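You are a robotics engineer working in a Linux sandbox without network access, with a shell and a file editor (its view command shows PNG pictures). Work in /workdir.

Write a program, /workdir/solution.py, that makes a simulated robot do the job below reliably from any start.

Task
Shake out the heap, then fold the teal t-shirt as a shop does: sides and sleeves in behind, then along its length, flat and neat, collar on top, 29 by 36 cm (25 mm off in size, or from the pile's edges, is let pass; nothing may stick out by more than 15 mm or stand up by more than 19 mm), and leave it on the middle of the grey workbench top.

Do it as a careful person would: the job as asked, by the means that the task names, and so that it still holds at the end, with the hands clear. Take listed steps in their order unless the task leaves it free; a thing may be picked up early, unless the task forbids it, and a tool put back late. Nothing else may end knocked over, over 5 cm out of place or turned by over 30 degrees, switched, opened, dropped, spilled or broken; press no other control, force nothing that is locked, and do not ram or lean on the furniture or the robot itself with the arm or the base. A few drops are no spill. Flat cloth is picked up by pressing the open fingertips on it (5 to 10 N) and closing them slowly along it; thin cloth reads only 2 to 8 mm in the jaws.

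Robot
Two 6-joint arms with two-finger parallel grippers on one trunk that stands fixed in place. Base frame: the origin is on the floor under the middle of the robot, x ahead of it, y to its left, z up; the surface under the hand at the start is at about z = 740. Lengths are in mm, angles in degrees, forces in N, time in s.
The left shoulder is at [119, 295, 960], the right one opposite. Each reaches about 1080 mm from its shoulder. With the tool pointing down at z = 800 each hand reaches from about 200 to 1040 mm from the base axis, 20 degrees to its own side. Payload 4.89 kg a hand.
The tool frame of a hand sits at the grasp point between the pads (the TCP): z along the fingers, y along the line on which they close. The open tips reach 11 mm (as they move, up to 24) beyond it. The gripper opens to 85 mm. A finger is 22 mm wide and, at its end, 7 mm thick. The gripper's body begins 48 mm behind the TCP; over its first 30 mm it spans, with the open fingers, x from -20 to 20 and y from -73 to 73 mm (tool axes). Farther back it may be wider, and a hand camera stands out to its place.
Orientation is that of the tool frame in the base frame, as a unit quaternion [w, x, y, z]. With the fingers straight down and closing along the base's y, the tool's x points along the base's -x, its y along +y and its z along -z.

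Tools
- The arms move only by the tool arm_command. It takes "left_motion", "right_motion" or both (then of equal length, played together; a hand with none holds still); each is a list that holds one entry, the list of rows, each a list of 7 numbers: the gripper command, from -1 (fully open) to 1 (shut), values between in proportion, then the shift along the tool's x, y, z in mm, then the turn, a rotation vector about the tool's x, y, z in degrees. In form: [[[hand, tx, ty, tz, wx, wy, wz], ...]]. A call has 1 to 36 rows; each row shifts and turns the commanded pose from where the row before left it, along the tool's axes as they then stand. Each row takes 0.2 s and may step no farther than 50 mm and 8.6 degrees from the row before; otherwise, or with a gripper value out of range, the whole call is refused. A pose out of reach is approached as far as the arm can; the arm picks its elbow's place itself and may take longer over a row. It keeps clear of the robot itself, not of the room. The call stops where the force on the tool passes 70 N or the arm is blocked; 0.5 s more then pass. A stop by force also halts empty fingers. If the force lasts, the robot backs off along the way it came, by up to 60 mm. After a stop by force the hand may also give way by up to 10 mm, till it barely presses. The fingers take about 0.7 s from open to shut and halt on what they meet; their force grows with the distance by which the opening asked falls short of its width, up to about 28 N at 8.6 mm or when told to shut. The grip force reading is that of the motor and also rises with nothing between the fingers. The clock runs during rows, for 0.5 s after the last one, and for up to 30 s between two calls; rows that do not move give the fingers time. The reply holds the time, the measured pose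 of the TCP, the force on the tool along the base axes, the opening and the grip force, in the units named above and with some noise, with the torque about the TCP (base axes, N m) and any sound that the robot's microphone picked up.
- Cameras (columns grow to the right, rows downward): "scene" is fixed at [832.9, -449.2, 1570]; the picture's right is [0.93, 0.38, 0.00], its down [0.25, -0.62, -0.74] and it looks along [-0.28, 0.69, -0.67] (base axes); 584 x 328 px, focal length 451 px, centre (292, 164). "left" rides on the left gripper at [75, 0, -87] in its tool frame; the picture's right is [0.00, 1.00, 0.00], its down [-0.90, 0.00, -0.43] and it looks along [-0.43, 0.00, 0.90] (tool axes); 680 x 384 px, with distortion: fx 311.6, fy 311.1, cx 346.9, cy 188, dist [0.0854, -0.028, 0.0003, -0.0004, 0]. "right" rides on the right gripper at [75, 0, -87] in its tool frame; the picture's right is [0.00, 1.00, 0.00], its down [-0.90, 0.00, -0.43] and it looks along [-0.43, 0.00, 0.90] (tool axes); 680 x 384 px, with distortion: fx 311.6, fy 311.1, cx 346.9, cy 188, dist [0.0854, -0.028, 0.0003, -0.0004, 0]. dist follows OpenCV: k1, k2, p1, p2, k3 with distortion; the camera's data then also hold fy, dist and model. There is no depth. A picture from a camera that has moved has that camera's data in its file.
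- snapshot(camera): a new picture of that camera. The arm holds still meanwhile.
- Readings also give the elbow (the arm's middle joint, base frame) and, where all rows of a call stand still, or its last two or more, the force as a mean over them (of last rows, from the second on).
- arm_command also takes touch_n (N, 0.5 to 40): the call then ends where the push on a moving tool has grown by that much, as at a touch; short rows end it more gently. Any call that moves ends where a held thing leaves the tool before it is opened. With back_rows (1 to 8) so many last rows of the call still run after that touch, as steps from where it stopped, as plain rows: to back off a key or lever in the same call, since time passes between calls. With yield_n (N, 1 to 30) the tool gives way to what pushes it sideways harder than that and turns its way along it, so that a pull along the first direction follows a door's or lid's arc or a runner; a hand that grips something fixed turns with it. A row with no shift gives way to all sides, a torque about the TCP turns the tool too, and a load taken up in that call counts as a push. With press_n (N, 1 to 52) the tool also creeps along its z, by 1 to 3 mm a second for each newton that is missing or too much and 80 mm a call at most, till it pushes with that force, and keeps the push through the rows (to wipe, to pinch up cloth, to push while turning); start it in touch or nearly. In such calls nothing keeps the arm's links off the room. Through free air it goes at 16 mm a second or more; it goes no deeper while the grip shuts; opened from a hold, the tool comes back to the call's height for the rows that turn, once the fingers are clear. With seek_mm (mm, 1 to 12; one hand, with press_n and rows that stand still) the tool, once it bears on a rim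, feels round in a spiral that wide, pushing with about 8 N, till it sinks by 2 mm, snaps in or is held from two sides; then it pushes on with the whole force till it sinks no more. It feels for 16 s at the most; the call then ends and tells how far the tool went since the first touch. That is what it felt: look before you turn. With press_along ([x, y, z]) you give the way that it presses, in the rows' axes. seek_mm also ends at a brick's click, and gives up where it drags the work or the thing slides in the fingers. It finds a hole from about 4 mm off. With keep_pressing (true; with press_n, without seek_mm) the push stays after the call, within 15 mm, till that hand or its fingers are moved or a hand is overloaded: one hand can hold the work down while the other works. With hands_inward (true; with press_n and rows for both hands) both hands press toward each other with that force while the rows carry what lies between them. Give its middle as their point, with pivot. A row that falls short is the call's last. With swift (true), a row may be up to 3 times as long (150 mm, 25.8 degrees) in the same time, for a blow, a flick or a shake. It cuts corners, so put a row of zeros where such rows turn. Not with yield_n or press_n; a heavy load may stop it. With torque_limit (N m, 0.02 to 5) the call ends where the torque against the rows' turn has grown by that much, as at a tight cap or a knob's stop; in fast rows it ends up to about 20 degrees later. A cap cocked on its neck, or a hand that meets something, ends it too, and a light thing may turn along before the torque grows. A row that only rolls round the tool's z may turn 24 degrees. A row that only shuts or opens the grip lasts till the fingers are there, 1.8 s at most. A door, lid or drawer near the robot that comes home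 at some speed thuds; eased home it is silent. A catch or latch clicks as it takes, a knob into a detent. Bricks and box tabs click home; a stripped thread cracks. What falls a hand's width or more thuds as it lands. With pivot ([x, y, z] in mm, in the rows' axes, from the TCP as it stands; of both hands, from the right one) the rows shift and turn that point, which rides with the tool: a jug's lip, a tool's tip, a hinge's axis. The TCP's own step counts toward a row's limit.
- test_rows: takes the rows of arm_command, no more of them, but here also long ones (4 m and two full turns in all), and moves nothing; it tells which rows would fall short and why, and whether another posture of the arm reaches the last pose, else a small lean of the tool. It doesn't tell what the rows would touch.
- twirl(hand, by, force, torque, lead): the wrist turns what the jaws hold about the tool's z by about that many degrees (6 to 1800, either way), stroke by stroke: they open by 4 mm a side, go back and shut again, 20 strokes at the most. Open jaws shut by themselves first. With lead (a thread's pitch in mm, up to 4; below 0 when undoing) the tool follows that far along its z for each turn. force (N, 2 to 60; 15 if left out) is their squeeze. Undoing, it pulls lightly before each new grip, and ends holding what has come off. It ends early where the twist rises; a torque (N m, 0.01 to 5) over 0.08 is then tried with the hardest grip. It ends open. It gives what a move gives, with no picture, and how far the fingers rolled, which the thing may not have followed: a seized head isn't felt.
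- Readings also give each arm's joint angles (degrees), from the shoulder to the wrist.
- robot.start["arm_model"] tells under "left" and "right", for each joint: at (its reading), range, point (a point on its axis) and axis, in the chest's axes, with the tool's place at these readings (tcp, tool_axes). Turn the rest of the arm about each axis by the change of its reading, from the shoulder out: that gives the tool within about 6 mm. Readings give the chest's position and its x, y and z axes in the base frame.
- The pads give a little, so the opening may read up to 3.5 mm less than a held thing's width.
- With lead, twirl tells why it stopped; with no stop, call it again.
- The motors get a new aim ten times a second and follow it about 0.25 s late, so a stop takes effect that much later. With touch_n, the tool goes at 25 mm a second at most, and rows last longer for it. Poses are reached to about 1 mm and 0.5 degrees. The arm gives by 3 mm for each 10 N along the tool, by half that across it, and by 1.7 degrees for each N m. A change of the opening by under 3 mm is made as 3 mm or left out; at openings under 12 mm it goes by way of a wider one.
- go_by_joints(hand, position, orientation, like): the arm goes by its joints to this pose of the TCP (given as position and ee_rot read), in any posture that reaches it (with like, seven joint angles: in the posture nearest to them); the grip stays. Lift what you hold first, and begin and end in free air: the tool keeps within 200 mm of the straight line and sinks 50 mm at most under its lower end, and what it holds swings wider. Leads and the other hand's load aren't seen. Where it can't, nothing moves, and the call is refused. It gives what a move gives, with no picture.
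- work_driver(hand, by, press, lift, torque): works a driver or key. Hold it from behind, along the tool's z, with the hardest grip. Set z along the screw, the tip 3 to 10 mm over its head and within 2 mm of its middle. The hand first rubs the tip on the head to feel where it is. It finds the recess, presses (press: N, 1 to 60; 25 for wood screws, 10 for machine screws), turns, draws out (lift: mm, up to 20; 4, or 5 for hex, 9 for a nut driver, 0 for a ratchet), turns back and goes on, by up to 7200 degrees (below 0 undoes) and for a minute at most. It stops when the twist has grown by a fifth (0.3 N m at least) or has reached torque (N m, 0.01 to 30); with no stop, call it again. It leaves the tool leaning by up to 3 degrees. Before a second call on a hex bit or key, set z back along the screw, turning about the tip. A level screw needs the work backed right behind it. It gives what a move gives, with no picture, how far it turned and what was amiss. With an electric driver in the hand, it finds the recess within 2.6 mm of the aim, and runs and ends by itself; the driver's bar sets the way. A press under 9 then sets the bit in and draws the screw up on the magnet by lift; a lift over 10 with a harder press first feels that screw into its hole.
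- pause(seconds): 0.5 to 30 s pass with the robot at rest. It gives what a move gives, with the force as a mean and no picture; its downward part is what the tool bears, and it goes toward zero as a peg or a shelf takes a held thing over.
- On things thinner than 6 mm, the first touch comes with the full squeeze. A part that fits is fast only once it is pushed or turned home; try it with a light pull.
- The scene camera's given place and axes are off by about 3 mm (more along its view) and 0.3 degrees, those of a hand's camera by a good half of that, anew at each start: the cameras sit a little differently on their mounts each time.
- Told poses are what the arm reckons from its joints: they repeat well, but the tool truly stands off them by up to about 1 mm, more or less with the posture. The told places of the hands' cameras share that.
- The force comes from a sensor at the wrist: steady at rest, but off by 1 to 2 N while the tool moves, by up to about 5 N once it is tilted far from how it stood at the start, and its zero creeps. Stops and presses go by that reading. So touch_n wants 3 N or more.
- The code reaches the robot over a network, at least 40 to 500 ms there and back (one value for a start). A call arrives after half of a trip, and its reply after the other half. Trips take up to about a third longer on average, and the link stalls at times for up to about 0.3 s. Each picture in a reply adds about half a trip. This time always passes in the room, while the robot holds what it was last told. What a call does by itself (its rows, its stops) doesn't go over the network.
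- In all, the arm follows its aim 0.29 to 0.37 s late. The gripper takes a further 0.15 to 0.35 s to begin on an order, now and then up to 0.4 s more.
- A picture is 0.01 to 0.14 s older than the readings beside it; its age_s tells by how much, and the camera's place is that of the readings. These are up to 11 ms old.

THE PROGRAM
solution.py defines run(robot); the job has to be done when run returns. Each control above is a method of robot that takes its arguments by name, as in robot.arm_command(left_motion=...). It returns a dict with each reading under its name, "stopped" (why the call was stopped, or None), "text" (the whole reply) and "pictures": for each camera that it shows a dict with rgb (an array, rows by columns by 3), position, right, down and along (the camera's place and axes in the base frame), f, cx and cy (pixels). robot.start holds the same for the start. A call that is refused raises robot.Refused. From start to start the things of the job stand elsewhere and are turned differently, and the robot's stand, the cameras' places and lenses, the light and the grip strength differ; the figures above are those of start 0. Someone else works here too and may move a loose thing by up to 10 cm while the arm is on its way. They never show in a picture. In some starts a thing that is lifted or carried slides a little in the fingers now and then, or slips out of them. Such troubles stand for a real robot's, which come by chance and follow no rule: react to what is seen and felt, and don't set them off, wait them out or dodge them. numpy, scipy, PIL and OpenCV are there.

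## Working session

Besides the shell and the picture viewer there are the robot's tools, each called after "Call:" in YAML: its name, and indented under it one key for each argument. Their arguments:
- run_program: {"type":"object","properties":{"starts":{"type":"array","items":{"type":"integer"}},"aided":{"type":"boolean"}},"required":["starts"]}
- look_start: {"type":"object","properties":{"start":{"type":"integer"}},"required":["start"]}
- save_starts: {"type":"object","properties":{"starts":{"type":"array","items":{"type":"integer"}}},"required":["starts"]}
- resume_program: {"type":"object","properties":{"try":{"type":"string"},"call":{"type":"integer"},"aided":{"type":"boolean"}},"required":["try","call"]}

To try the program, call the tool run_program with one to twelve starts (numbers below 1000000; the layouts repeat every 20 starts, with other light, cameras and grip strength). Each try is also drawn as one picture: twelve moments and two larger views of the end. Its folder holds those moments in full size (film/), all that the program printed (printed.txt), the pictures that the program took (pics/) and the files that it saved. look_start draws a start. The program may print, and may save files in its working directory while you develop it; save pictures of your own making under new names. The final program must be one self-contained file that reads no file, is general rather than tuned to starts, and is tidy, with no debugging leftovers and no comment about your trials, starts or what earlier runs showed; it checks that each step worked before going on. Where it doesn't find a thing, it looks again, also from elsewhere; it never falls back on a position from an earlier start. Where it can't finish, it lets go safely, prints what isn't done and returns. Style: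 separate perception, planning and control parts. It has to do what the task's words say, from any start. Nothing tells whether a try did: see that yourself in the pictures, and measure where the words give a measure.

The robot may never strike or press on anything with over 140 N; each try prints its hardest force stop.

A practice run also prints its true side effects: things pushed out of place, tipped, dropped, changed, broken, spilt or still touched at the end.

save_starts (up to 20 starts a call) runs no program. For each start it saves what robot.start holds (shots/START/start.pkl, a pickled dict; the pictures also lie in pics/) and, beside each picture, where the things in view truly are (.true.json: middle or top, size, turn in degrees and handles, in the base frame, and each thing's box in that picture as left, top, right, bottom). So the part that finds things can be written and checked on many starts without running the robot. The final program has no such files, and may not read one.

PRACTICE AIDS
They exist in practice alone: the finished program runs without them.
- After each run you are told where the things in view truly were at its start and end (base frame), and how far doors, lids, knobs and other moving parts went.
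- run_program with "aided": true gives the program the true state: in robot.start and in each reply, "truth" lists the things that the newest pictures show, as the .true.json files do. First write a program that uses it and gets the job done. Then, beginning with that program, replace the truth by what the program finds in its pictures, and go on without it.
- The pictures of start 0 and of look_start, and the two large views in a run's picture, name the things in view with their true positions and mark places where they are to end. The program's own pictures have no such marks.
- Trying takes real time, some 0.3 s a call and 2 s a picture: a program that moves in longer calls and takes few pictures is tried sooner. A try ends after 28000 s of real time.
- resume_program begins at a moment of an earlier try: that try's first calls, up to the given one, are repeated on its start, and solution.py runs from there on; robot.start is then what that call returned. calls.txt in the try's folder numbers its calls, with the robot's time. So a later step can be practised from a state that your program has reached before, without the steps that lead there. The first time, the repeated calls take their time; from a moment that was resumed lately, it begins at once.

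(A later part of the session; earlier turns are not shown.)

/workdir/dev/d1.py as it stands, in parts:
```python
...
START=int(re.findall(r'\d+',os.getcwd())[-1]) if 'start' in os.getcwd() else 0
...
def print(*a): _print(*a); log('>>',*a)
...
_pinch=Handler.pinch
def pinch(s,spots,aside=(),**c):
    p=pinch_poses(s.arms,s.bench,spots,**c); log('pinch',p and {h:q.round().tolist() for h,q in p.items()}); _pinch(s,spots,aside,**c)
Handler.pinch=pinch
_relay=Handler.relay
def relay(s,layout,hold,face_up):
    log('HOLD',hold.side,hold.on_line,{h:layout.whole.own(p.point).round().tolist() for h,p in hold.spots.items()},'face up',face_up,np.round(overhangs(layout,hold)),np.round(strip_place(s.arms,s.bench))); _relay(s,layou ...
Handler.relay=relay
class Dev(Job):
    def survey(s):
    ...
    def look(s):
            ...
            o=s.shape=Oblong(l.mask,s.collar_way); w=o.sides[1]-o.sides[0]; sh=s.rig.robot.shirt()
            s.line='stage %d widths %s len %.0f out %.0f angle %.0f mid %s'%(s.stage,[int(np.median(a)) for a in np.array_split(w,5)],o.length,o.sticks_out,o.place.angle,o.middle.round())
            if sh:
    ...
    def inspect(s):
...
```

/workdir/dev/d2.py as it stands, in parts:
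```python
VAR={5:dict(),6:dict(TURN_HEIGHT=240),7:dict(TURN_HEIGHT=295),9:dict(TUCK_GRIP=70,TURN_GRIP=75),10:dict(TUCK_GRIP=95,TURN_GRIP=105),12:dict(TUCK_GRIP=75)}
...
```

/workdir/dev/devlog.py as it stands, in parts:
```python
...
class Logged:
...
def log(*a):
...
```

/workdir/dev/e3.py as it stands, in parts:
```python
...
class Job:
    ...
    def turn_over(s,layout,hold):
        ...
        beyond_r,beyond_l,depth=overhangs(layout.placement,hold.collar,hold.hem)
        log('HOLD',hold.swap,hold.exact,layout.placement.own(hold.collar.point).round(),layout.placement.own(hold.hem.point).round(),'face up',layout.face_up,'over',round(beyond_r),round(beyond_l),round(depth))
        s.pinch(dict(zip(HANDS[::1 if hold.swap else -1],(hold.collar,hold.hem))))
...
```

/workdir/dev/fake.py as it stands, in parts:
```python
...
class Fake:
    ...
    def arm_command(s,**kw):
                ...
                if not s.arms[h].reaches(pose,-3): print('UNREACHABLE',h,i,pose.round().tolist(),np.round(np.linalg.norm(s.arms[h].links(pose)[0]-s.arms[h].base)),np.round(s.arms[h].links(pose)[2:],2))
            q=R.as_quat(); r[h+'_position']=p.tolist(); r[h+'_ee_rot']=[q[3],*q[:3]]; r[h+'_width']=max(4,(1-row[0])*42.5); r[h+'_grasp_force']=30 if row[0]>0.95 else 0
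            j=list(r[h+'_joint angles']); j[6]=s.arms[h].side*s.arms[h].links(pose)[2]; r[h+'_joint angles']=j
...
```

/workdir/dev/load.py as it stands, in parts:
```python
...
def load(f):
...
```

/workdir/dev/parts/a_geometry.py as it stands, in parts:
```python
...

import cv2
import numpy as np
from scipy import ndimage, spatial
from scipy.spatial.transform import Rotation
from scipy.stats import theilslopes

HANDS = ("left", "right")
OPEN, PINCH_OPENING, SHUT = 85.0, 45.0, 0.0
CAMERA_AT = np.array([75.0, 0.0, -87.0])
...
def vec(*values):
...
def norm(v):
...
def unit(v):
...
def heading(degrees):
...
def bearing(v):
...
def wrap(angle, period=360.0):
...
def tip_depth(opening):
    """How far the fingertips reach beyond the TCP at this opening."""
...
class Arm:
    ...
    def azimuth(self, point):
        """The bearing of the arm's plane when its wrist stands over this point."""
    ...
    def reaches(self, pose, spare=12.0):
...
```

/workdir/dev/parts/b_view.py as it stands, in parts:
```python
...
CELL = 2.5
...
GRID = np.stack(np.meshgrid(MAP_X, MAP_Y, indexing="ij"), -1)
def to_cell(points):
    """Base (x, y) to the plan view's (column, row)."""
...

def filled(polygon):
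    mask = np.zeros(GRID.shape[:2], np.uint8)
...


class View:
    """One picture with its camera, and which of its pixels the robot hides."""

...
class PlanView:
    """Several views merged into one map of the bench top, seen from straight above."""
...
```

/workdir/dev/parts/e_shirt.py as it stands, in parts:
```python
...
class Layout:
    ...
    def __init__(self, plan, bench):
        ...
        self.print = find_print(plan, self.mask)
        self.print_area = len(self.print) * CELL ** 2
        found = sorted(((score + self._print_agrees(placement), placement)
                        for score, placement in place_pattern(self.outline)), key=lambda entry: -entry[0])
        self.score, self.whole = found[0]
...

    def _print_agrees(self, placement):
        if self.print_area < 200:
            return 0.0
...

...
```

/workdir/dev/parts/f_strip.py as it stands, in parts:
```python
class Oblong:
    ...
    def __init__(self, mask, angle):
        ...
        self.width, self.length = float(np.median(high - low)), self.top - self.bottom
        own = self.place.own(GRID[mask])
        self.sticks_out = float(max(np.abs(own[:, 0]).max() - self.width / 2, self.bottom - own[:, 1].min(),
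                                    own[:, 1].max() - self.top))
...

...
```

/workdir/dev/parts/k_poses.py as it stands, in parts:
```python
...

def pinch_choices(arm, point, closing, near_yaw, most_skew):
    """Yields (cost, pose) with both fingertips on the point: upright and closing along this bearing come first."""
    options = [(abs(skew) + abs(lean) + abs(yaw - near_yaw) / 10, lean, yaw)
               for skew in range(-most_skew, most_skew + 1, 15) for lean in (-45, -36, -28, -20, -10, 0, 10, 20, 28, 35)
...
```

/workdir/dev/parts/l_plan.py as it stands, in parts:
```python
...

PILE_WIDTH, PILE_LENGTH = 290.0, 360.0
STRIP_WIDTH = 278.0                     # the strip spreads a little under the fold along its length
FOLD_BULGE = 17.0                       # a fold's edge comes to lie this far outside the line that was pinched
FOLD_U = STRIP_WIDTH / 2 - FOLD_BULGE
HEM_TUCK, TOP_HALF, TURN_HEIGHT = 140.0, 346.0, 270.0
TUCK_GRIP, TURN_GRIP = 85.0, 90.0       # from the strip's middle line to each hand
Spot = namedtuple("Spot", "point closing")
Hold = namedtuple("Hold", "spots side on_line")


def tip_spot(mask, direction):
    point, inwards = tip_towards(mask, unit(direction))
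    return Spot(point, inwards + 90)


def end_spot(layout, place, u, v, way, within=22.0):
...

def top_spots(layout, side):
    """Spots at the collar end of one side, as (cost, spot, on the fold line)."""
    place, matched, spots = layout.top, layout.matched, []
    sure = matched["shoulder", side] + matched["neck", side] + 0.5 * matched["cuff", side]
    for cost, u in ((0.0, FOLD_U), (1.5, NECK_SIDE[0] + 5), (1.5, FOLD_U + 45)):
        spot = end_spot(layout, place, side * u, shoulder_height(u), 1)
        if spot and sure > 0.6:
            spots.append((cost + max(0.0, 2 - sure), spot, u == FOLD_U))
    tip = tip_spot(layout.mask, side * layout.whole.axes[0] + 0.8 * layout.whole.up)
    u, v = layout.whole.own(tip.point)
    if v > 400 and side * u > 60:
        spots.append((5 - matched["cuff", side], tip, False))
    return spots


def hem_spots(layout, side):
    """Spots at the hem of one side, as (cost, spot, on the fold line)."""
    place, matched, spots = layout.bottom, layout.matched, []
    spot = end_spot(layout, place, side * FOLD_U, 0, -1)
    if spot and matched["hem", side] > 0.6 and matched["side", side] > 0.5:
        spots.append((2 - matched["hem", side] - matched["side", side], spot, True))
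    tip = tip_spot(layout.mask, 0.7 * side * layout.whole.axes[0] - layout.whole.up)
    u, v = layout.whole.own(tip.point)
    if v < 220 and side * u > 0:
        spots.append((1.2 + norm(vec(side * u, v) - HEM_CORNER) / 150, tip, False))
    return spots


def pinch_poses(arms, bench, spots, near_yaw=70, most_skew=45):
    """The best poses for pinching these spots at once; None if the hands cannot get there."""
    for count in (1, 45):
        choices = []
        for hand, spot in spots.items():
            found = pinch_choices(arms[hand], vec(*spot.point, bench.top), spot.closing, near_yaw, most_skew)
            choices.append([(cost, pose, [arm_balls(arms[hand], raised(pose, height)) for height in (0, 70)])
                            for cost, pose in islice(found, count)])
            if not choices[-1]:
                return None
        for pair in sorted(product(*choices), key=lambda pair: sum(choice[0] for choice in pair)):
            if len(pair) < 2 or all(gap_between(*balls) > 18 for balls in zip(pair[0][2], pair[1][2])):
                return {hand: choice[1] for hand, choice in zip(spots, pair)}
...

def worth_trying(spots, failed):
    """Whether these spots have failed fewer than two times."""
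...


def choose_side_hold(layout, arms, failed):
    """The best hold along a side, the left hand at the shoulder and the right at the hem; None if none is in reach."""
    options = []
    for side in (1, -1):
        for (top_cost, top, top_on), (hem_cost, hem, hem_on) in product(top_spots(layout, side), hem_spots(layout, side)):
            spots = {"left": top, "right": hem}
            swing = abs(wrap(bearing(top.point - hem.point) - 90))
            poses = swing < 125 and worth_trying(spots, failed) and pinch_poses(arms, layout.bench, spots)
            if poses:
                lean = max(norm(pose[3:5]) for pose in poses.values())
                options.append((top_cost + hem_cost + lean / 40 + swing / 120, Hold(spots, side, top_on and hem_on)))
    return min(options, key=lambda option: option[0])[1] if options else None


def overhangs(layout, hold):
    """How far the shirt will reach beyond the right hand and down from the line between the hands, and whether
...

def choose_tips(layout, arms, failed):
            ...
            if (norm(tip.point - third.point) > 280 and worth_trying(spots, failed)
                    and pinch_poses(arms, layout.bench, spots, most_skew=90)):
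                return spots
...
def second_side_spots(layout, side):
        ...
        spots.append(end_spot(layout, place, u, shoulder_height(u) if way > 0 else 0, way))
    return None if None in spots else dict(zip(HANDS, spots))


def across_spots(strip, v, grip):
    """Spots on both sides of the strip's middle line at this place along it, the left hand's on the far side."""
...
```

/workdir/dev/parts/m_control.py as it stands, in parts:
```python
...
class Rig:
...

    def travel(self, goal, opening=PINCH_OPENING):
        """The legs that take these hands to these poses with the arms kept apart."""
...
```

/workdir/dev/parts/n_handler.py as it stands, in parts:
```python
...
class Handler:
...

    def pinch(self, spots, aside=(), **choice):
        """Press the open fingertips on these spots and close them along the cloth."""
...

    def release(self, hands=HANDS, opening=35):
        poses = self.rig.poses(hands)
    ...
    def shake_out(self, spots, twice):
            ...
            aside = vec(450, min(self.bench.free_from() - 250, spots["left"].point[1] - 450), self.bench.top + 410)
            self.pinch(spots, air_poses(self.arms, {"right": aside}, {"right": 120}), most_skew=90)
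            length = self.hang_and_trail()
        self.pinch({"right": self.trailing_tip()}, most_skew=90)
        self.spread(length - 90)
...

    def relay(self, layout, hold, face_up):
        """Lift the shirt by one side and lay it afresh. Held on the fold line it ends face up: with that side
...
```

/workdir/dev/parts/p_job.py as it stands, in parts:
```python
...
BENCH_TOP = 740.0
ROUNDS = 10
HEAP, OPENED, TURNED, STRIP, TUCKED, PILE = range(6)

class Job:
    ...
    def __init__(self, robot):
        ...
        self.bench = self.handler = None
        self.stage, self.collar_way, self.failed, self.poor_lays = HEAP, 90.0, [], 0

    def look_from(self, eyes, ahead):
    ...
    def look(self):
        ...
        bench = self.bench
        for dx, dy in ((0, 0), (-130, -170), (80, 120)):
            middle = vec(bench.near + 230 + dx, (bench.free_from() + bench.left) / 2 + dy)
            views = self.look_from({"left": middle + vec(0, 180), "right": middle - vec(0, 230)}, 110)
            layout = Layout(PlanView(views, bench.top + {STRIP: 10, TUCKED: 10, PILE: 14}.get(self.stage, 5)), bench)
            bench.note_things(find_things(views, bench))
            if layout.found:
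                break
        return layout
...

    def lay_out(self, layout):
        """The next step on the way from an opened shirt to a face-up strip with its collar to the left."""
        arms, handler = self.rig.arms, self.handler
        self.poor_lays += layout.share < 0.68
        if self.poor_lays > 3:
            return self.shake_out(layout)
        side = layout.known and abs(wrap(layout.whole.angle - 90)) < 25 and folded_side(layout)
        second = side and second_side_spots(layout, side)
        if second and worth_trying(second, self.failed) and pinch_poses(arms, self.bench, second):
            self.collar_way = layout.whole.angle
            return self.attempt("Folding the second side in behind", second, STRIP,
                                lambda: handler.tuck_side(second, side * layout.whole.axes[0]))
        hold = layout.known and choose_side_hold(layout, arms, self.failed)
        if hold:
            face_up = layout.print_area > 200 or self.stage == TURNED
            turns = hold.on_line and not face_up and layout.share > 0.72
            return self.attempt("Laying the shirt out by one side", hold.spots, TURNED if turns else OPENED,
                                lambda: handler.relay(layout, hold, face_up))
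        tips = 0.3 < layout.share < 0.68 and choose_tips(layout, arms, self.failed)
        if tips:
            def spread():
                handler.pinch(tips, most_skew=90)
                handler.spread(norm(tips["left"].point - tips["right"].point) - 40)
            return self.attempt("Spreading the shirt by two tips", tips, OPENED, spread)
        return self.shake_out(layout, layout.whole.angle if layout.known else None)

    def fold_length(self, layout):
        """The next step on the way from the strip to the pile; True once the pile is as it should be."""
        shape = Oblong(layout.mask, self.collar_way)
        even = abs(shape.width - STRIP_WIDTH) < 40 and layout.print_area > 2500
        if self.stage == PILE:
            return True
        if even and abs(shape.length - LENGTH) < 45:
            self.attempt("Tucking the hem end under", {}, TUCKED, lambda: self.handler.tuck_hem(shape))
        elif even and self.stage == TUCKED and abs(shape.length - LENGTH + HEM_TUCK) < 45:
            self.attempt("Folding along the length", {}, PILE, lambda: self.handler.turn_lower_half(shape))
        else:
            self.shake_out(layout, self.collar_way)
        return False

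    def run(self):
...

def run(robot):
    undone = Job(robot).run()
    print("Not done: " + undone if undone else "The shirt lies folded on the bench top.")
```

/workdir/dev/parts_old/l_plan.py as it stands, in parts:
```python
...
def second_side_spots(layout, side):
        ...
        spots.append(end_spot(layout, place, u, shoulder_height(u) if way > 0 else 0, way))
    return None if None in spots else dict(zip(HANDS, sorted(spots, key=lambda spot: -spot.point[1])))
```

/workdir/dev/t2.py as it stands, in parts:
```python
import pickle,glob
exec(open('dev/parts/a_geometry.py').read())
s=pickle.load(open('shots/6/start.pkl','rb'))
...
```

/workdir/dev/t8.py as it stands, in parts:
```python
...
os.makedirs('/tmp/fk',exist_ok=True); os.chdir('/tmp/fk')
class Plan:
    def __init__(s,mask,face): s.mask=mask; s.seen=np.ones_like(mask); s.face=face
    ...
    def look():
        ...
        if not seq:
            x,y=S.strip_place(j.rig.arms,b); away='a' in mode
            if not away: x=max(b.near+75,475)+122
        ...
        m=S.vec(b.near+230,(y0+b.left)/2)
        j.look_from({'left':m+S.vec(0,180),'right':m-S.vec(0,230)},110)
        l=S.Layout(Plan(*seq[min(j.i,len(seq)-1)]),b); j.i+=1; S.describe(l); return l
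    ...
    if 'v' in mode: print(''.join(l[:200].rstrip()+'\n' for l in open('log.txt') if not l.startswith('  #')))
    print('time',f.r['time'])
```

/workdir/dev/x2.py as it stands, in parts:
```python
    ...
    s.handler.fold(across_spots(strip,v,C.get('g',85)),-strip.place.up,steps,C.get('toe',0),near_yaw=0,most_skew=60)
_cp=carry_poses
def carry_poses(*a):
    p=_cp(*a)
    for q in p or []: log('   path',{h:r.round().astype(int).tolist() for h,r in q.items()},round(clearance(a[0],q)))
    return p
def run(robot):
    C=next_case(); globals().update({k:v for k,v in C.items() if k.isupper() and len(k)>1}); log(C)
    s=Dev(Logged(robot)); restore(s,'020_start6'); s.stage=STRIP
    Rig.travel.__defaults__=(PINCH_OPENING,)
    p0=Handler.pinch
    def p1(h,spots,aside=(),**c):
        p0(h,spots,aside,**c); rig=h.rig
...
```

View /tmp/a.png

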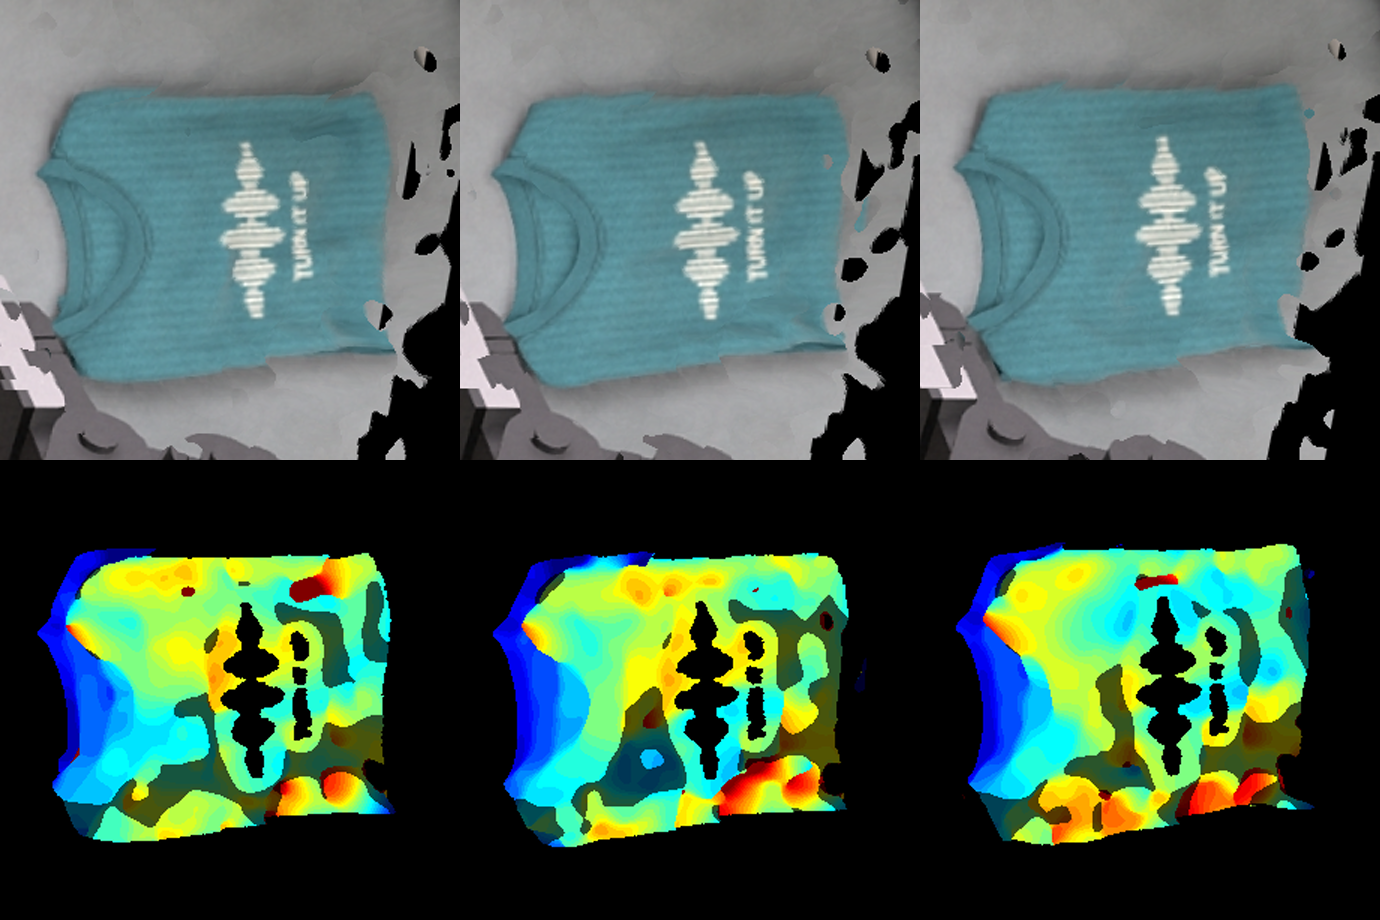

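```bash
cd /workdir/dev; cp -r parts parts_027; python - <<'EOF'
import re
def sub(f,a,b,n=1):
    s=open(f).read(); assert s.count(a)>=1,(f,a); open(f,'w').write(s.replace(a,b) if n==0 else s.replace(a,b,n))
def between(f,a,b,new):
    s=open(f).read(); i=s.index(a); j=s.index(b,i) if b else len(s); open(f,'w').write(s[:i]+new+s[j:])
# geometry
sub('parts/a_geometry.py','OPEN, PINCH_OPENING, SHUT = 85.0, 45.0, 0.0','OPEN, WIDE_PINCH, NARROW_PINCH, SHUT = 85.0, 65.0, 45.0, 0.0')
sub('parts/m_control.py','opening=PINCH_OPENING','opening=NARROW_PINCH')
sub('parts/k_poses.py','def pinch_choices(arm, point, closing, near_yaw, most_skew):','def pinch_choices(arm, point, closing, style):')
between('parts/k_poses.py','    options = [(abs(skew) + abs(lean)',None,'''    options = [(abs(skew) + abs(lean) + abs(yaw - style.yaw) / 10, lean, yaw)
               for skew in range(-style.skew, style.skew + 1, 15) for lean in (-45, -36, -28, -20, -10, 0, 10, 20, 28, 35)
               for yaw in wrap(closing - 90 + skew, 180) + vec(-180, 0, 180) if abs(yaw - arm.azimuth(point)) < 190]
    for cost, lean, yaw in sorted(options) if norm(point[:2] - arm.base[:2]) < 1060 else []:
        pose = tip_pose(point, heading(yaw) * lean, yaw, style.opening)
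        if arm.reaches(pose) and arm.reaches(raised(pose, 70)):
            yield cost, pose
''')
# plan
P='parts/l_plan.py'
between(P,'PILE_WIDTH, PILE_LENGTH','def tip_spot','''PILE_WIDTH, PILE_LENGTH = 290.0, 360.0
STRIP_WIDTH = 286.0                     # the strip spreads a little under the fold along its length
FOLD_BULGE = 17.0                       # a fold's edge comes to lie this far outside the line that was pinched
FOLD_U = STRIP_WIDTH / 2 - FOLD_BULGE
OUTER_U = 168.0                         # a side folded on this line leaves half of the print in view
TOP_HALF, HANG_HEIGHT, LAY_STROKE = 348.0, 352.0, 370.0
GRIP_U, TOE_IN = 92.0, 18.0             # how the hands hold the strip's middle, so that its sides stay in

Spot = namedtuple("Spot", "point closing")
Hold = namedtuple("Hold", "spots side on_line")
Style = namedtuple("Style", "opening yaw skew")     # a pinch's opening, its best yaw and the most it may be askew
AT_TIP, AT_EDGE, THROUGH_ALL = Style(NARROW_PINCH, 70, 90), Style(NARROW_PINCH, 70, 45), Style(WIDE_PINCH, 0, 60)


''')
between(P,'def top_spots','def worth_trying','''def top_spots(layout, side):
    """Spots at the collar end of one side, as (cost, spot, on the fold line)."""
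    place, matched, spots = layout.top, layout.matched, []
    sure = matched["shoulder", side] + matched["neck", side] + 0.5 * matched["cuff", side]
    costs = (0.0, 1.5, 1.5) if layout.face_up else (1.5, 0.0, 2.0)
    for cost, u in zip(costs, (FOLD_U, OUTER_U, NECK_SIDE[0] + 5)):
        spot = end_spot(layout, place, side * u, shoulder_height(u), 1)
        if spot and sure > 0.6:
            spots.append((cost + max(0.0, 2 - sure), spot, u == FOLD_U))
    tip = tip_spot(layout.mask, side * layout.whole.axes[0] + 0.8 * layout.whole.up)
    u, v = layout.whole.own(tip.point)
    if v > 400 and side * u > 60:
        spots.append((5 - matched["cuff", side], tip, False))
    return spots


def hem_spots(layout, side):
    """Spots at the hem of one side, as (cost, spot, on the fold line)."""
    place, matched, spots = layout.bottom, layout.matched, []
    spot = end_spot(layout, place, side * (FOLD_U if layout.face_up else OUTER_U), 0, -1)
    if spot and matched["hem", side] > 0.6 and matched["side", side] > 0.5:
        spots.append((2 - matched["hem", side] - matched["side", side], spot, layout.face_up))
    tip = tip_spot(layout.mask, 0.7 * side * layout.whole.axes[0] - layout.whole.up)
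    u, v = layout.whole.own(tip.point)
    if v < 220 and side * u > 0:
        spots.append((1.2 + norm(vec(side * u, v) - HEM_CORNER) / 150, tip, False))
    return spots


def pinch_poses(arms, bench, spots, style):
    """The best poses for pinching these spots at once; None if the hands cannot get there."""
    for count in (1, 45):
        choices = []
        for hand, spot in spots.items():
            found = pinch_choices(arms[hand], vec(*spot.point, bench.top), spot.closing, style)
            choices.append([(cost, pose, [arm_balls(arms[hand], raised(pose, height)) for height in (0, 70)])
                            for cost, pose in islice(found, count)])
            if not choices[-1]:
                return None
        for pair in sorted(product(*choices), key=lambda pair: sum(choice[0] for choice in pair)):
            if len(pair) < 2 or all(gap_between(*balls) > 18 for balls in zip(pair[0][2], pair[1][2])):
                return {hand: choice[1] for hand, choice in zip(spots, pair)}
    return None


''')
between(P,'def choose_side_hold','def overhangs','''def choose_side_hold(layout, arms, failed):
    """The best hold along a side, one hand at the shoulder and one at the hem; None if none is in reach."""
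    options = []
    for side in (1, -1):
        for (top_cost, top, top_on), (hem_cost, hem, hem_on) in product(top_spots(layout, side), hem_spots(layout, side)):
            for spots in ({"left": top, "right": hem}, {"left": hem, "right": top}):
                swing = abs(wrap(bearing(spots["left"].point - spots["right"].point) - 90))
                poses = swing < 115 and worth_trying(spots, failed) and pinch_poses(arms, layout.bench, spots, AT_EDGE)
                if poses:
                    lean = max(norm(pose[3:5]) for pose in poses.values())
                    options.append((top_cost + hem_cost + lean / 40 + swing / 120, Hold(spots, side, top_on and hem_on)))
    return min(options, key=lambda option: option[0])[1] if options else None


''')
sub(P,'spots, most_skew=90)','spots, AT_TIP)',0)
sub(P,'    return None if None in spots else dict(zip(HANDS, spots))','    return None if None in spots else dict(zip(HANDS, sorted(spots, key=lambda spot: -spot.point[1])))')
between(P,'def across_spots',None,'''def strip_place(bench):
    """Where to lay the strip so that both hands reach its middle: the x of its middle line and the y of its right end."""
    return max(bench.near + 275, 600.0), max(bench.free_from() + 45, 0.0)


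def middle_spots(strip):
    """Spots to both sides of the strip's middle on the line of its fold, the left hand's on the far side."""
    v = strip.top - TOP_HALF
    middle = (strip.side_at(1, v) + strip.side_at(-1, v)) / 2
    points = sorted((strip.place.at(middle + side * GRIP_U, v) for side in (-1, 1)), key=lambda point: -point[0])
    return {hand: Spot(point, strip.place.angle) for hand, point in zip(HANDS, points)}


def pile_shift(arms, bench, spots, way):
    """How far to carry the hanging strip before laying it down this way, so that the pile ends clear of other things
    and as near the middle of the top as the right hand reaches."""
    held, near = (spots["left"].point + spots["right"].point) / 2, spots["right"].point
    lean = pinch_poses(arms, bench, spots, THROUGH_ALL)["right"][3:5]
    ideal = bench.middle - way * PILE_LENGTH / 2 - held
    rightmost = bench.free_from() + 55 - held[1] - min(0.0, way[1] * LAY_STROKE)
    shifts = [vec(x, y) for x in np.linspace(min(ideal[0], 0), ideal[0], 6)
              for y in np.linspace(max(rightmost, ideal[1] - 160), max(rightmost, ideal[1]), 7)]
    for shift in sorted(shifts, key=lambda shift: norm(shift - ideal)):
        if (arms["right"].reaches(tip_pose((*near + shift, bench.top + HANG_HEIGHT), lean + (TOE_IN, 36), 0, SHUT))
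                and arms["right"].reaches(tip_pose((*near + shift + way * LAY_STROKE, bench.top + 60), lean + (0, 24), 0, SHUT))):
            return shift
    return shifts[0]


def pile_faults(pile, layout):
    """What is wrong with the folded shirt, in words."""
    checks = {"its width": pile.width > PILE_WIDTH - 24 and pile.span < PILE_WIDTH + 25,
              "its length": abs(pile.length - PILE_LENGTH) < 22,
              "its edges": pile.sticks_out < 20,
              "its top side": layout.print_area > 2500,
              "its place": np.abs(pile.middle - layout.bench.middle).max() < 220}
    return [name for name, good in checks.items() if not good]
''')
sub('parts/e_shirt.py','''        self.print_area = len(self.print) * CELL ** 2
''','''        self.print_area = len(self.print) * CELL ** 2
        self.face_up = self.print_area > 200
''')
sub('parts/e_shirt.py','if self.print_area < 200:','if not self.face_up:')
sub('parts/f_strip.py','''        own = self.place.own(GRID[mask])
''','''        self.span = float(np.percentile(high, 95) - np.percentile(low, 5))
        own = self.place.own(GRID[mask])
''')
# handler
H='parts/n_handler.py'
between(H,'    def pinch(self','    def release','''    def pinch(self, spots, style, aside=()):
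        """Press the open fingertips on these spots and close them along the cloth."""
        rig, poses = self.rig, pinch_poses(self.arms, self.bench, spots, style)
        if poses is None:
            raise Mishap("the spots to pinch are out of reach")
        rig.move(*rig.travel({**all_raised(poses, 70), **dict(aside)}, style.opening), pace(all_raised(poses, 16), 60),
                 all_raised(poses, 4))
        self.check_arrived(poses, 20)
        for _ in range(3):
            if all(rig.force(hand)[2] > 2.5 for hand in spots):
                break
            rig.move({**all_raised(rig.poses(spots), -0.5), "rows": 2}, press_n=7)
        poses, rise = rig.poses(spots), tip_depth(SHUT) - tip_depth(style.opening)
        stopped = rig.move({**all_raised(poses, -0.4), "rows": 2},
                           {**with_jaws(all_raised(poses, rise), SHUT), "rows": 4}, press_n=7)
        if stopped:
            raise Mishap(stopped)
        weak = rig.poses([hand for hand in spots if rig.holds(hand) and rig.grip(hand) < 12])
        if weak and style is not THROUGH_ALL:
            rig.move({**with_jaws(all_raised(weak, 1), 14), "rows": 3},
                     {**with_jaws(all_raised(weak, 1.5), SHUT), "rows": 3})
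        self.check_held(spots)

''')
sub(H,'self.pinch(spots, air_poses(self.arms, {"right": aside}, {"right": 120}), most_skew=90)','self.pinch(spots, AT_TIP, air_poses(self.arms, {"right": aside}, {"right": 120}))')
sub(H,'self.pinch({"right": self.trailing_tip()}, most_skew=90)','self.pinch({"right": self.trailing_tip()}, AT_TIP)')
between(H,'    def relay(self',None,'''    def spread_by_tips(self, spots):
        self.pinch(spots, AT_TIP)
        self.spread(norm(spots["left"].point - spots["right"].point) - 40)

    def relay(self, layout, hold):
        """Lift the shirt by one side and lay it afresh, face up. If it lay so already, that side ends in behind."""
        bench = self.bench
        beyond, depth, flap_near = overhangs(layout, hold)
        middle, end = strip_place(bench)
        right = end + beyond if hold.on_line else bench.free_from() + max(beyond, 25) + 15
        gap = norm(hold.spots["left"].point - hold.spots["right"].point)
        self.pinch(hold.spots, AT_EDGE)
        yaws = self.yaws()
        gap = self.stretch(460, depth + 100, right + gap / 2 + 15, gap - (0 if hold.on_line else 40), yaws)
        at = self.abreast({"left": right + gap - (18 if hold.on_line else 10), "right": right}, yaws)
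        if flap_near != layout.face_up and depth < 580:
            self.lay_away(at, depth, min(middle + depth - CUFF_TIP[0], 870))
        elif hold.on_line:
            self.lay_near(at, depth, max(bench.near + 75, 475))
        else:
            self.lay_near(at, min(depth, 560), max(bench.near + 60, 360))

    def fold(self, spots, steps, toe=0.0):
        """Take the two held spots through steps of (shift, height, stretch between them, speed), and let go."""
        along = unit(spots["left"].point - spots["right"].point)
        tips = [{hand: vec(*(spot.point + shift + along * self.arms[hand].side * stretch / 2), self.bench.top + height)
                 for hand, spot in spots.items()} for shift, height, stretch, _ in steps]
        toes = [toe * np.clip(step[1] / 100 - 0.3, 0, 1) for step in steps]
        path = carry_poses(self.arms, self.rig.poses(), tips, toes)
        if path is None:
            raise Mishap("the fold is out of reach")
        self.carry(*[pace(poses, step[3]) for poses, step in zip(path, steps)])
        self.release(opening=32)

    def tuck_side(self, spots, inwards):
        """Lift the fold line till side and sleeve hang, and lay it back so that they go in behind."""
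        steps = [(8, 30, 0, 40), (40, 90, 8, 45), (130, 190, 20, 45), (215, 240, 20, 45),
                 (200, 215, 20, 30), (110, 110, 20, 45), (25, 40, 16, 45), (-5, 14, 12, 20)]
        self.pinch(spots, AT_EDGE)
        self.fold(spots, [(inwards * shift, *rest) for shift, *rest in steps])

    def halve(self, spots, way, shift, insist):
        """Lift the strip by its middle till both halves hang, carry it by this shift and lay it down this way, so that
        the hem half comes to lie beneath the collar half."""
        self.pinch(spots, THROUGH_ALL)
        if insist and not all(self.rig.width(hand) > 5.0 and self.rig.grip(hand) > 10 for hand in HANDS):
            raise Mishap("the sides folded in are not fast in the fingers")
        high, end = HANG_HEIGHT, LAY_STROKE
        lift = [(0 * shift, 35, 0, 35), (0.2 * shift, 110, -4, 45), (0.9 * shift, 0.75 * high, -4, 45), (shift, high, -4, 35)]
        lay = [(50, high - 25, -4, 30), (200, 170, -4, 45), (end - 50, 60, -2, 45), (end - 15, 30, 0, 35), (end, 24, 0, 20)]
        self.fold(spots, lift + [(shift + way * stroke, *rest) for stroke, *rest in lay], TOE_IN)
''')
J='parts/p_job.py'
sub(J,'''ROUNDS = 10
HEAP, OPENED, TURNED, STRIP, TUCKED, PILE = range(6)''','''ROUNDS, ROUNDS_FOR_ONE_GO = 30, 9
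HEAP, OPENED, STRIP, PILE = range(4)''')
sub(J,"        self.stage, self.collar_way, self.failed, self.poor_lays = HEAP, 90.0, [], 0\n","        self.stage, self.collar_way, self.pile_place = HEAP, 90.0, None\n        self.failed, self.poor_lays = [], 0\n")
between(J,'        for dx, dy in ((0, 0), (-130','            bench.note_things','''        for dx, dy in ((0, 0), (-130, -170), (80, 120)):
            middle, ahead = vec(bench.near + 230, (bench.free_from() + bench.left) / 2), 110
            if self.stage == PILE:
                middle, ahead = self.pile_place - vec(100, -25), 10
            views = self.look_from({"left": middle + vec(dx, dy + 180), "right": middle + vec(dx, dy - 230)}, ahead)
            layout = Layout(PlanView(views, bench.top + {STRIP: 10, PILE: 14}.get(self.stage, 5)), bench)
''')
between(J,'    def lay_out(self',None,'''    def lay_out(self, layout):
        """The next step on the way from an opened shirt to a face-up strip that lies along the bench."""
        arms, handler = self.rig.arms, self.handler
        self.poor_lays += layout.share < 0.68
        if self.poor_lays > 3:
            return self.shake_out(layout)
        side = layout.known and abs(wrap(layout.whole.angle - 90, 180)) < 25 and folded_side(layout)
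        second = side and second_side_spots(layout, side)
        if second and worth_trying(second, self.failed) and pinch_poses(arms, self.bench, second, AT_EDGE):
            self.collar_way = layout.whole.angle
            return self.attempt("Folding the second side in behind", second, STRIP,
                                lambda: handler.tuck_side(second, side * layout.whole.axes[0]))
        hold = layout.known and choose_side_hold(layout, arms, self.failed)
        if hold:
            return self.attempt("Folding the first side in behind" if hold.on_line else "Laying the shirt out by one side",
                                hold.spots, OPENED, lambda: handler.relay(layout, hold))
        tips = 0.3 < layout.share < 0.68 and choose_tips(layout, arms, self.failed)
        if tips:
            return self.attempt("Spreading the shirt by two tips", tips, OPENED, lambda: handler.spread_by_tips(tips))
        return self.shake_out(layout, layout.whole.angle if layout.known else None)

    def fold_length(self, layout):
        """Fold the strip along its length; begin anew if it is no longer a strip that the hands can take."""
        arms, strip = self.rig.arms, Oblong(layout.mask, self.collar_way)
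        if abs(strip.width - STRIP_WIDTH) < 40 and abs(strip.length - LENGTH) < 45 and layout.print_area > 2500:
            spots, way, tries = middle_spots(strip), -strip.place.up, len(self.failed)
            if tries < 4 and pinch_poses(arms, self.bench, spots, THROUGH_ALL):
                shift = pile_shift(arms, self.bench, spots, way)
                self.pile_place = strip.middle + shift + way * PILE_LENGTH / 2
                return self.attempt("Folding along the length", spots, PILE,
                                    lambda: self.handler.halve(spots, way, shift, tries < 2))
        return self.shake_out(layout, self.collar_way)

    def run(self):
        """Returns what is left undone, or None."""
        layout = self.survey()
        if layout is None:
            return "the edges of the bench top were not found"
        for rounds_left in range(ROUNDS, -1, -1):
            if not layout.found:
                return "the shirt was not found on the bench top"
            if self.stage == PILE:
                faults = " and ".join(pile_faults(Oblong(layout.mask, self.collar_way), layout))
                if not faults or rounds_left < ROUNDS_FOR_ONE_GO:
                    return f"the shirt is folded, but not right in {faults}" if faults else None
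                print("The pile is not right in", faults)
            if not rounds_left:
                break
            try:
                if self.stage == OPENED:
                    self.lay_out(layout)
                elif self.stage == STRIP:
                    self.fold_length(layout)
                else:
                    self.shake_out(layout, self.collar_way if self.stage == PILE else None)
            except Mishap as trouble:
                print("That did not work:", trouble)
                self.handler.set_down()
            layout = self.look()
        return "the shirt is not folded"


def run(robot):
    undone = Job(robot).run()
    print("Not done: " + undone if undone else "The shirt lies folded on the bench top.")
''')
between('parts/b_view.py','def filled','class View','')
# dev
s=open('d1.py').read()
s=s.replace("def pinch(s,spots,aside=(),**c):","def pinch(s,spots,style,aside=()):").replace("s.bench,spots,**c)","s.bench,spots,style)").replace("_pinch(s,spots,aside,**c)","_pinch(s,spots,style,aside)")
s=s.replace("def relay(s,layout,hold,face_up):","def relay(s,layout,hold):").replace("'face up',face_up,","'face up',layout.face_up,").replace("strip_place(s.arms,s.bench)","strip_place(s.bench)").replace("_relay(s,layout,hold,face_up)","_relay(s,layout,hold)")
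s=s.replace("len %.0f out","span %.0f len %.0f out").replace("o.length,o.sticks_out","o.span,o.length,o.sticks_out")
s=s.replace("class Dev(Job):","""_cp=carry_poses
def carry_poses(*a):
    p=_cp(*a)
    log('   path',*[' '.join('%s%s'%(h[0].upper(),r[3:].round().astype(int).tolist()) for h,r in q.items())+' %d;'%clearance(a[0],q) for q in p or []])
    return p
_halve=Handler.halve
def halve(s,spots,way,shift,insist):
    c=(spots['left'].point+spots['right'].point)/2
    log('HALVE shift',shift.round(),'pile off middle',(c+shift+way*180-s.bench.middle).round()); _halve(s,spots,way,shift,insist)
Handler.halve=halve
class Dev(Job):""")
open('d1.py','w').write(s)
open('d2.py','w').write('''VAR={}
def run(robot):
    globals().update(ROUNDS=11,ROUNDS_FOR_ONE_GO=11); globals().update(VAR.get(START,{})); log(VAR.get(START))
    s=Dev(Logged(robot)); print(s.run())
    if s.stage==PILE: s.inspect()
''')
s=open('t8.py').read()
s=s.replace("class Plan:","""import cv2
def filled(polygon):
    mask = np.zeros(S.GRID.shape[:2], np.uint8)
    cv2.fillPoly(mask, [np.round(S.to_cell(polygon) * 8).astype(np.int32)], 1, shift=3)
    return mask > 0
S.filled=filled; S.ROUNDS_FOR_ONE_GO=99
class Plan:""")
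a=s.index("            x,y=S.strip_place"); b=s.index("            j.i=0")
s=s[:a]+'''            x,y=S.strip_place(b); away='a' in mode; r='r' in mode; k=-1 if r else 1
            if not away: x=max(b.near+75,475)+126
            P=S.Placement((x,y+680),-90) if r else S.Placement((x,y),90); tri=S.filled(np.array([(b.near+40,y0+80),(b.near+40,y0+830),(b.near+500,y0+330)]))
            F=S.Placement((b.near+300,y0+720),-98) if r else S.Placement((b.near+270,y0+40),104)
            cut=lambda w,far: ((-999,w) if far==(not r) else (-w,999))
            seq.extend([(tri,np.zeros((0,2))),shirt(F,*(cut(190,False) if away else ()),face=1),shirt(P,*cut(143,away),face=1),shirt(P,-138,138,face=1),shirt(P,-145,145,bot=330,face=1)])
            if 'm' in mode: seq.insert(1,shirt(F,*cut(200,True)))
            if 'n' in mode: seq.insert(1,shirt(F,*cut(200,False)))
'''+s[b:]
s=s.replace("        j.look_from({'left':m+S.vec(0,180),'right':m-S.vec(0,230)},110)","        if j.stage==S.PILE: m=j.pile_place-S.vec(100,-25)\n        j.look_from({'left':m+S.vec(0,180),'right':m-S.vec(0,230)},10 if j.stage==S.PILE else 110)")
s=s.replace("    print('time',f.r['time'])","    print(''.join(l[:330].rstrip()+'\\n' for l in open('log.txt') if l.startswith(('HALVE','   path','bench'))),[l for l in open('log.txt') if l.startswith('pinch')][-1],'time',f.r['time'])")
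open('t8.py','w').write(s)
sub('fake.py',"max(4,(1-row[0])*42.5)","max(6,(1-row[0])*42.5)")
EOF
python build.py d1.py d2.py; time python t8.py 14:a 14:ar 4:r 16:m 2>&1 | cut -c1-340
```

```text
== start 14:a
Shaking the shirt out
Spreading the shirt by two tips
Folding the first side in behind
Folding the second side in behind
Folding along the length
the shirt is folded, but not right in its place
bench [ 398. 1199. -293.  920.] 80.0
   path L[0, 0, 90] R[0, 0, 90] 251; L[0, 0, 90] R[0, 0, 90] 273; L[0, 0, 90] R[0, 0, 90] 312; L[0, 0, 90] R[16, 0, 90] 308; L[0, 0, 90] R[8, 0, 90] 300; L[0, 0, 90] R[0, 0, 90] 313; L[0, 0, 90] R[0, 0, 90] 266; L[0, 0, 90] R[0, 0, 90] 247;
HALVE shift [25. 50.] pile off middle [-101.   11.]
   path L[-1, 0, 0] R[31, 18, 30] 80; L[-14, 0, 0] R[45, 25, 29] 35; L[0, 0, 0] R[53, 43, 17] 35; L[0, 16, 0] R[48, 53, 14] 32; L[0, 0, 0] R[57, 50, 11] 35; L[-18, 0, 0] R[50, 31, 26] 36; L[-5, 0, 0] R[36, 18, 31] 95; L[0, 0, 0] R[30, 18, 30] 77; L[0, 0, 0] R[30, 18, 30] 77;
 pinch {'left': [765.0, 455.0, 757.0, 0.0, 0.0, 0.0], 'right': [572.0, 450.0, 761.0, 30.0, 18.0, 30.0]}
 time 121.00000000000004
== start 14:ar
Shaking the shirt out
Spreading the shirt by two tips
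Folding the first side in behind
Folding the second side in behind
Folding along the length
That did not work: the fold is out of reach
Shaking the shirt out
Shaking the shirt out
Shaking the shirt out
Shaking the shirt out
Shaking the shirt out
Shaking the shirt out
Shaking the shirt out
Shaking the shirt out
Shaking the shirt out
Shaking the shirt out
Shaking the shirt out
Shaking the shirt out
Shaking the shirt out
Shaking the shirt out
Shaking the shirt out
Shaking the shirt out
Shaking the shirt out
Shaking the shirt out
Shaking the shirt out
Shaking the shirt out
Shaking the shirt out
Shaking the shirt out
Shaking the shirt out
Shaking the shirt out
Shaking the shirt out
the shirt is not folded
bench [ 398. 1199. -293.  920.] 80.0
   path L[0, 0, 90] R[0, 0, 90] 238; L[0, 0, 90] R[0, 0, 90] 260; L[0, 0, 90] R[0, 0, 90] 297; L[0, 0, 90] R[16, 0, 90] 288; L[0, 0, 90] R[16, 0, 90] 294; L[0, 0, 90] R[0, 0, 90] 300; L[0, 0, 90] R[0, 0, 90] 253; L[0, 0, 90] R[0, 0, 90] 233;
HALVE shift [  25. -340.] pile off middle [-101.    1.]
   path
 pinch {'right': [568.0, 280.0, 762.0, 0.0, 0.0, 90.0]}
 time 1285.4
== start 4:r
Shaking the shirt out
Spreading the shirt by two tips
Folding the first side in behind
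Folding the second side in behind
Folding along the length
None
bench [ 444. 1238. -345.  872.] 22.5
   path L[0, 0, 90] R[0, 0, 90] 286; L[0, 0, 90] R[0, 0, 90] 302; L[0, 0, 90] R[0, 0, 90] 319; L[0, 0, 90] R[0, 0, 90] 277; L[0, 0, 90] R[0, 0, 90] 285; L[0, 0, 90] R[0, 0, 90] 325; L[0, 0, 90] R[0, 0, 90] 296; L[0, 0, 90] R[0, 0, 90] 287;
HALVE shift [  79. -334.] pile off middle [-118.    0.]
   path L[-1, 0, 0] R[36, 0, 0] 58; L[-6, 0, 0] R[49, 0, 0] 39; L[-10, -16, -1] R[53, 11, -8] 41; L[0, -16, 0] R[53, 11, -8] 62; L[-10, -24, -2] R[54, 17, -12] 50; L[-10, -8, -1] R[54, 17, -12] 34; L[-5, 0, 0] R[41, 13, -6] 74; L[0, 0, 0] R[36, 21, -8] 86; L[0, 0, 0] R[28, 30, -8] 79;
 pinch {'left': [737.0, 418.0, 757.0, 0.0, 0.0, 0.0], 'right': [543.0, 418.0, 761.0, 35.0, 0.0, 0.0]}
 time 122.20000000000003
== start 16:m
Shaking the shirt out
Spreading the shirt by two tips
Laying the shirt out by one side
Folding the first side in behind
Folding the second side in behind
Folding along the length
the shirt is folded, but not right in its place
bench [ 357. 1150. -352.  863.] 60.0
   path L[0, 0, 90] R[0, 0, 90] 289; L[0, 0, 90] R[0, 0, 90] 307; L[0, 0, 90] R[0, 0, 90] 292; L[0, 0, 90] R[0, 0, 90] 250; L[0, 0, 90] R[0, 0, 90] 257; L[0, 0, 90] R[0, 0, 90] 303; L[0, 0, 90] R[0, 0, 90] 300; L[0, 0, 90] R[0, 0, 90] 289;
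HALVE shift [91. 50.] pile off middle [-61.  49.]
   path L[-1, 0, 0] R[36, 7, -3] 38; L[-15, 16, 2] R[51, 18, -11] 30; L[0, 16, 0] R[57, 30, -23] 30; L[0, 0, 0] R[41, 50, -20] 31; L[0, 0, 0] R[52, 44, -26] 30; L[-18, 0, 0] R[57, 30, -23] 44; L[-5, 0, 0] R[41, 13, -6] 101; L[0, 0, 0] R[35, 0, 0] 82; L[0, 0, 0] R[35, 0, 0] 82;
 pinch {'left': [693.0, 435.0, 757.0, 0.0, -0.0, -0.0], 'right': [499.0, 435.0, 761.0, 35.0, -0.0, -0.0]}
 time 141.80000000000007
real	0m33.115s
user	0m44.664s
sys	0m0.602s
```

```bash
cd /workdir/dev; python - <<'EOF'
import json,glob,numpy as np
for k in range(20):
    T={}
    for f in glob.glob('/workdir/shots/%d/pics/*.true.json'%k):
        d=json.load(open(f)); d=d if isinstance(d,list) else d.get('things',d)
        for t in d: T[t['name']]=t
    b=T.get('washing basket'); m=T['middle of the grey workbench top']['top']; near=m[0]-360
    if not b: print(k,near,m[1],'no basket'); continue
    c=np.array(b.get('centre',b.get('middle'))[:2]); a=np.radians(b['yaw']); R=np.array([[np.cos(a),np.sin(a)],[-np.sin(a),np.cos(a)]])
    P=np.array([(u,v) for u in np.linspace(-150,150,31) for v in np.linspace(-116,116,25)])@R+c
    print(k,'near',near,'yc',m[1],'basket x-near %.0f..%.0f'%(P[:,0].min()-near,P[:,0].max()-near),'ff %.0f'%P[:,1].max(),'ff within near+450 %.0f'%P[P[:,0]<max(near+450,760),1].max(initial=-999),'size',b.get('size'))
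EOF
```

```text
Traceback (most recent call last):
  File "<stdin>", line 7, in <module>
KeyError: 'middle of the grey workbench top'
```

```bash
cd /workdir/dev; ls ../shots/0 ../shots/0/pics; cat ../shots/0/*.true.json ../shots/0/pics/*.true.json 2>/dev/null | head -c 900
```

```text
../shots/0:
pics
start.pkl

../shots/0/pics:
000_left.json
000_left.png
000_left.true.json
000_right.json
000_right.png
000_right.true.json
000_scene.json
000_scene.png
000_scene.true.json
{"time_s": 0.0, "things": [{"name": "teal t-shirt", "centre": [592.0, 276.0, 786.0], "corners": [[637.0, 159.0, 750.0], [679.0, 362.0, 808.0], [497.0, 377.0, 755.0], [511.0, 181.0, 745.0]], "top_z": 881.0, "own_corners": [[494.0, 319.0, 742.0], [525.0, 300.0, 741.0], [495.0, 237.0, 770.0], [496.0, 250.0, 744.0]], "lies_open": 0.12, "neck": [650.0, 255.0, 819.0], "box": [88, 106, 276, 280]}, {"name": "washing basket", "centre": [801.0, -118.0, 775.0], "size": [300.0, 232.0, 70.0], "yaw": -173.0, "tilt": 0, "foot_top_z": [740.0, 810.0], "box": [-16, 217, 90, 380]}]}{"time_s": 0.0, "things": [{"name": "teal t-shirt", "centre": [592.0, 276.0, 786.0], "corners": [[637.0, 159.0, 750.0], [679.0, 362.0, 808.0], [497.0, 377.0, 755.0], [511.0, 181.0, 745.0]], "top_z": 881.0, "own_corners": [[494.0, 319.0, 742.0], [525.0, 300.0, 741.0], [495.0, 237.0, 770.0], [496.0, 250.0, 744.0]], "lies_open": 0.
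```

```bash
cd /workdir/dev; python - <<'EOF'
import json,glob,pickle,numpy as np
for k in range(20):
    T={}
    for f in sorted(glob.glob('/workdir/runs/*_start%d/s00*.pkl'%k)):
        for t in pickle.load(open(f,'rb'))['truth'] or []: T[t['name']]=t
    for f in glob.glob('/workdir/shots/%d/pics/*.true.json'%k):
        for t in json.load(open(f))['things']: T[t['name']]=t
    b=T.get('washing basket'); m=T.get('middle of the grey workbench top')
    if not b: print(k,'no basket'); continue
    near,yc=(m['top'][0]-360,m['top'][1]) if m else (np.nan,np.nan)
    c=np.array(b['centre'][:2]); a=np.radians(b['yaw']); R=np.array([[np.cos(a),np.sin(a)],[-np.sin(a),np.cos(a)]])
    P=np.array([(u,v) for u in np.linspace(-150,150,31) for v in np.linspace(-116,116,25)])@R+c
    print(k,'near',near,'yc',yc,'basket x-near %.0f..%.0f'%(P[:,0].min()-near,P[:,0].max()-near),'ff %.0f'%P[:,1].max(),'ff within near+450 %.0f'%P[P[:,0]<max(760,near+450),1].max(initial=-999))
EOF
```

```text
0 near 245.0 yc 260.0 basket x-near 393..719 ff 15 ff within near+450 -7
1 near 245.0 yc 260.0 basket x-near 336..644 ff -39 ff within near+450 -39
2 near 295.0 yc 110.0 basket x-near 189..515 ff -169 ff within near+450 -169
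3 near 395.0 yc 210.0 basket x-near 135..507 ff -3 ff within near+450 -3
4 near 445.0 yc 260.0 basket x-near 224..588 ff -6 ff within near+450 -27
5 no basket
6 near 295.0 yc 310.0 basket x-near 361..727 ff 43 ff within near+450 -31
7 near 345.0 yc 160.0 basket x-near 261..611 ff -117 ff within near+450 -146
8 no basket
9 near 395.0 yc 210.0 basket x-near 302..634 ff -35 ff within near+450 -58
10 no basket
11 near nan yc nan basket x-near nan..nan ff -37 ff within near+450 -37
12 near 395.0 yc 310.0 basket x-near 205..521 ff 15 ff within near+450 15
13 near 445.0 yc 160.0 basket x-near 162..462 ff -145 ff within near+450 -145
14 near 395.0 yc 310.0 basket x-near 146..508 ff 63 ff within near+450 63
15 near nan yc nan basket x-near nan..nan ff -3 ff within near+450 -999
16 near 345.0 yc 260.0 basket x-near 182..542 ff 36 ff within near+450 36
17 near nan yc nan basket x-near nan..nan ff -14 ff within near+450 -14
18 near 295.0 yc 210.0 basket x-near 176..506 ff -104 ff within near+450 -106
19 near nan yc nan basket x-near nan..nan ff -19 ff within near+450 -32
```

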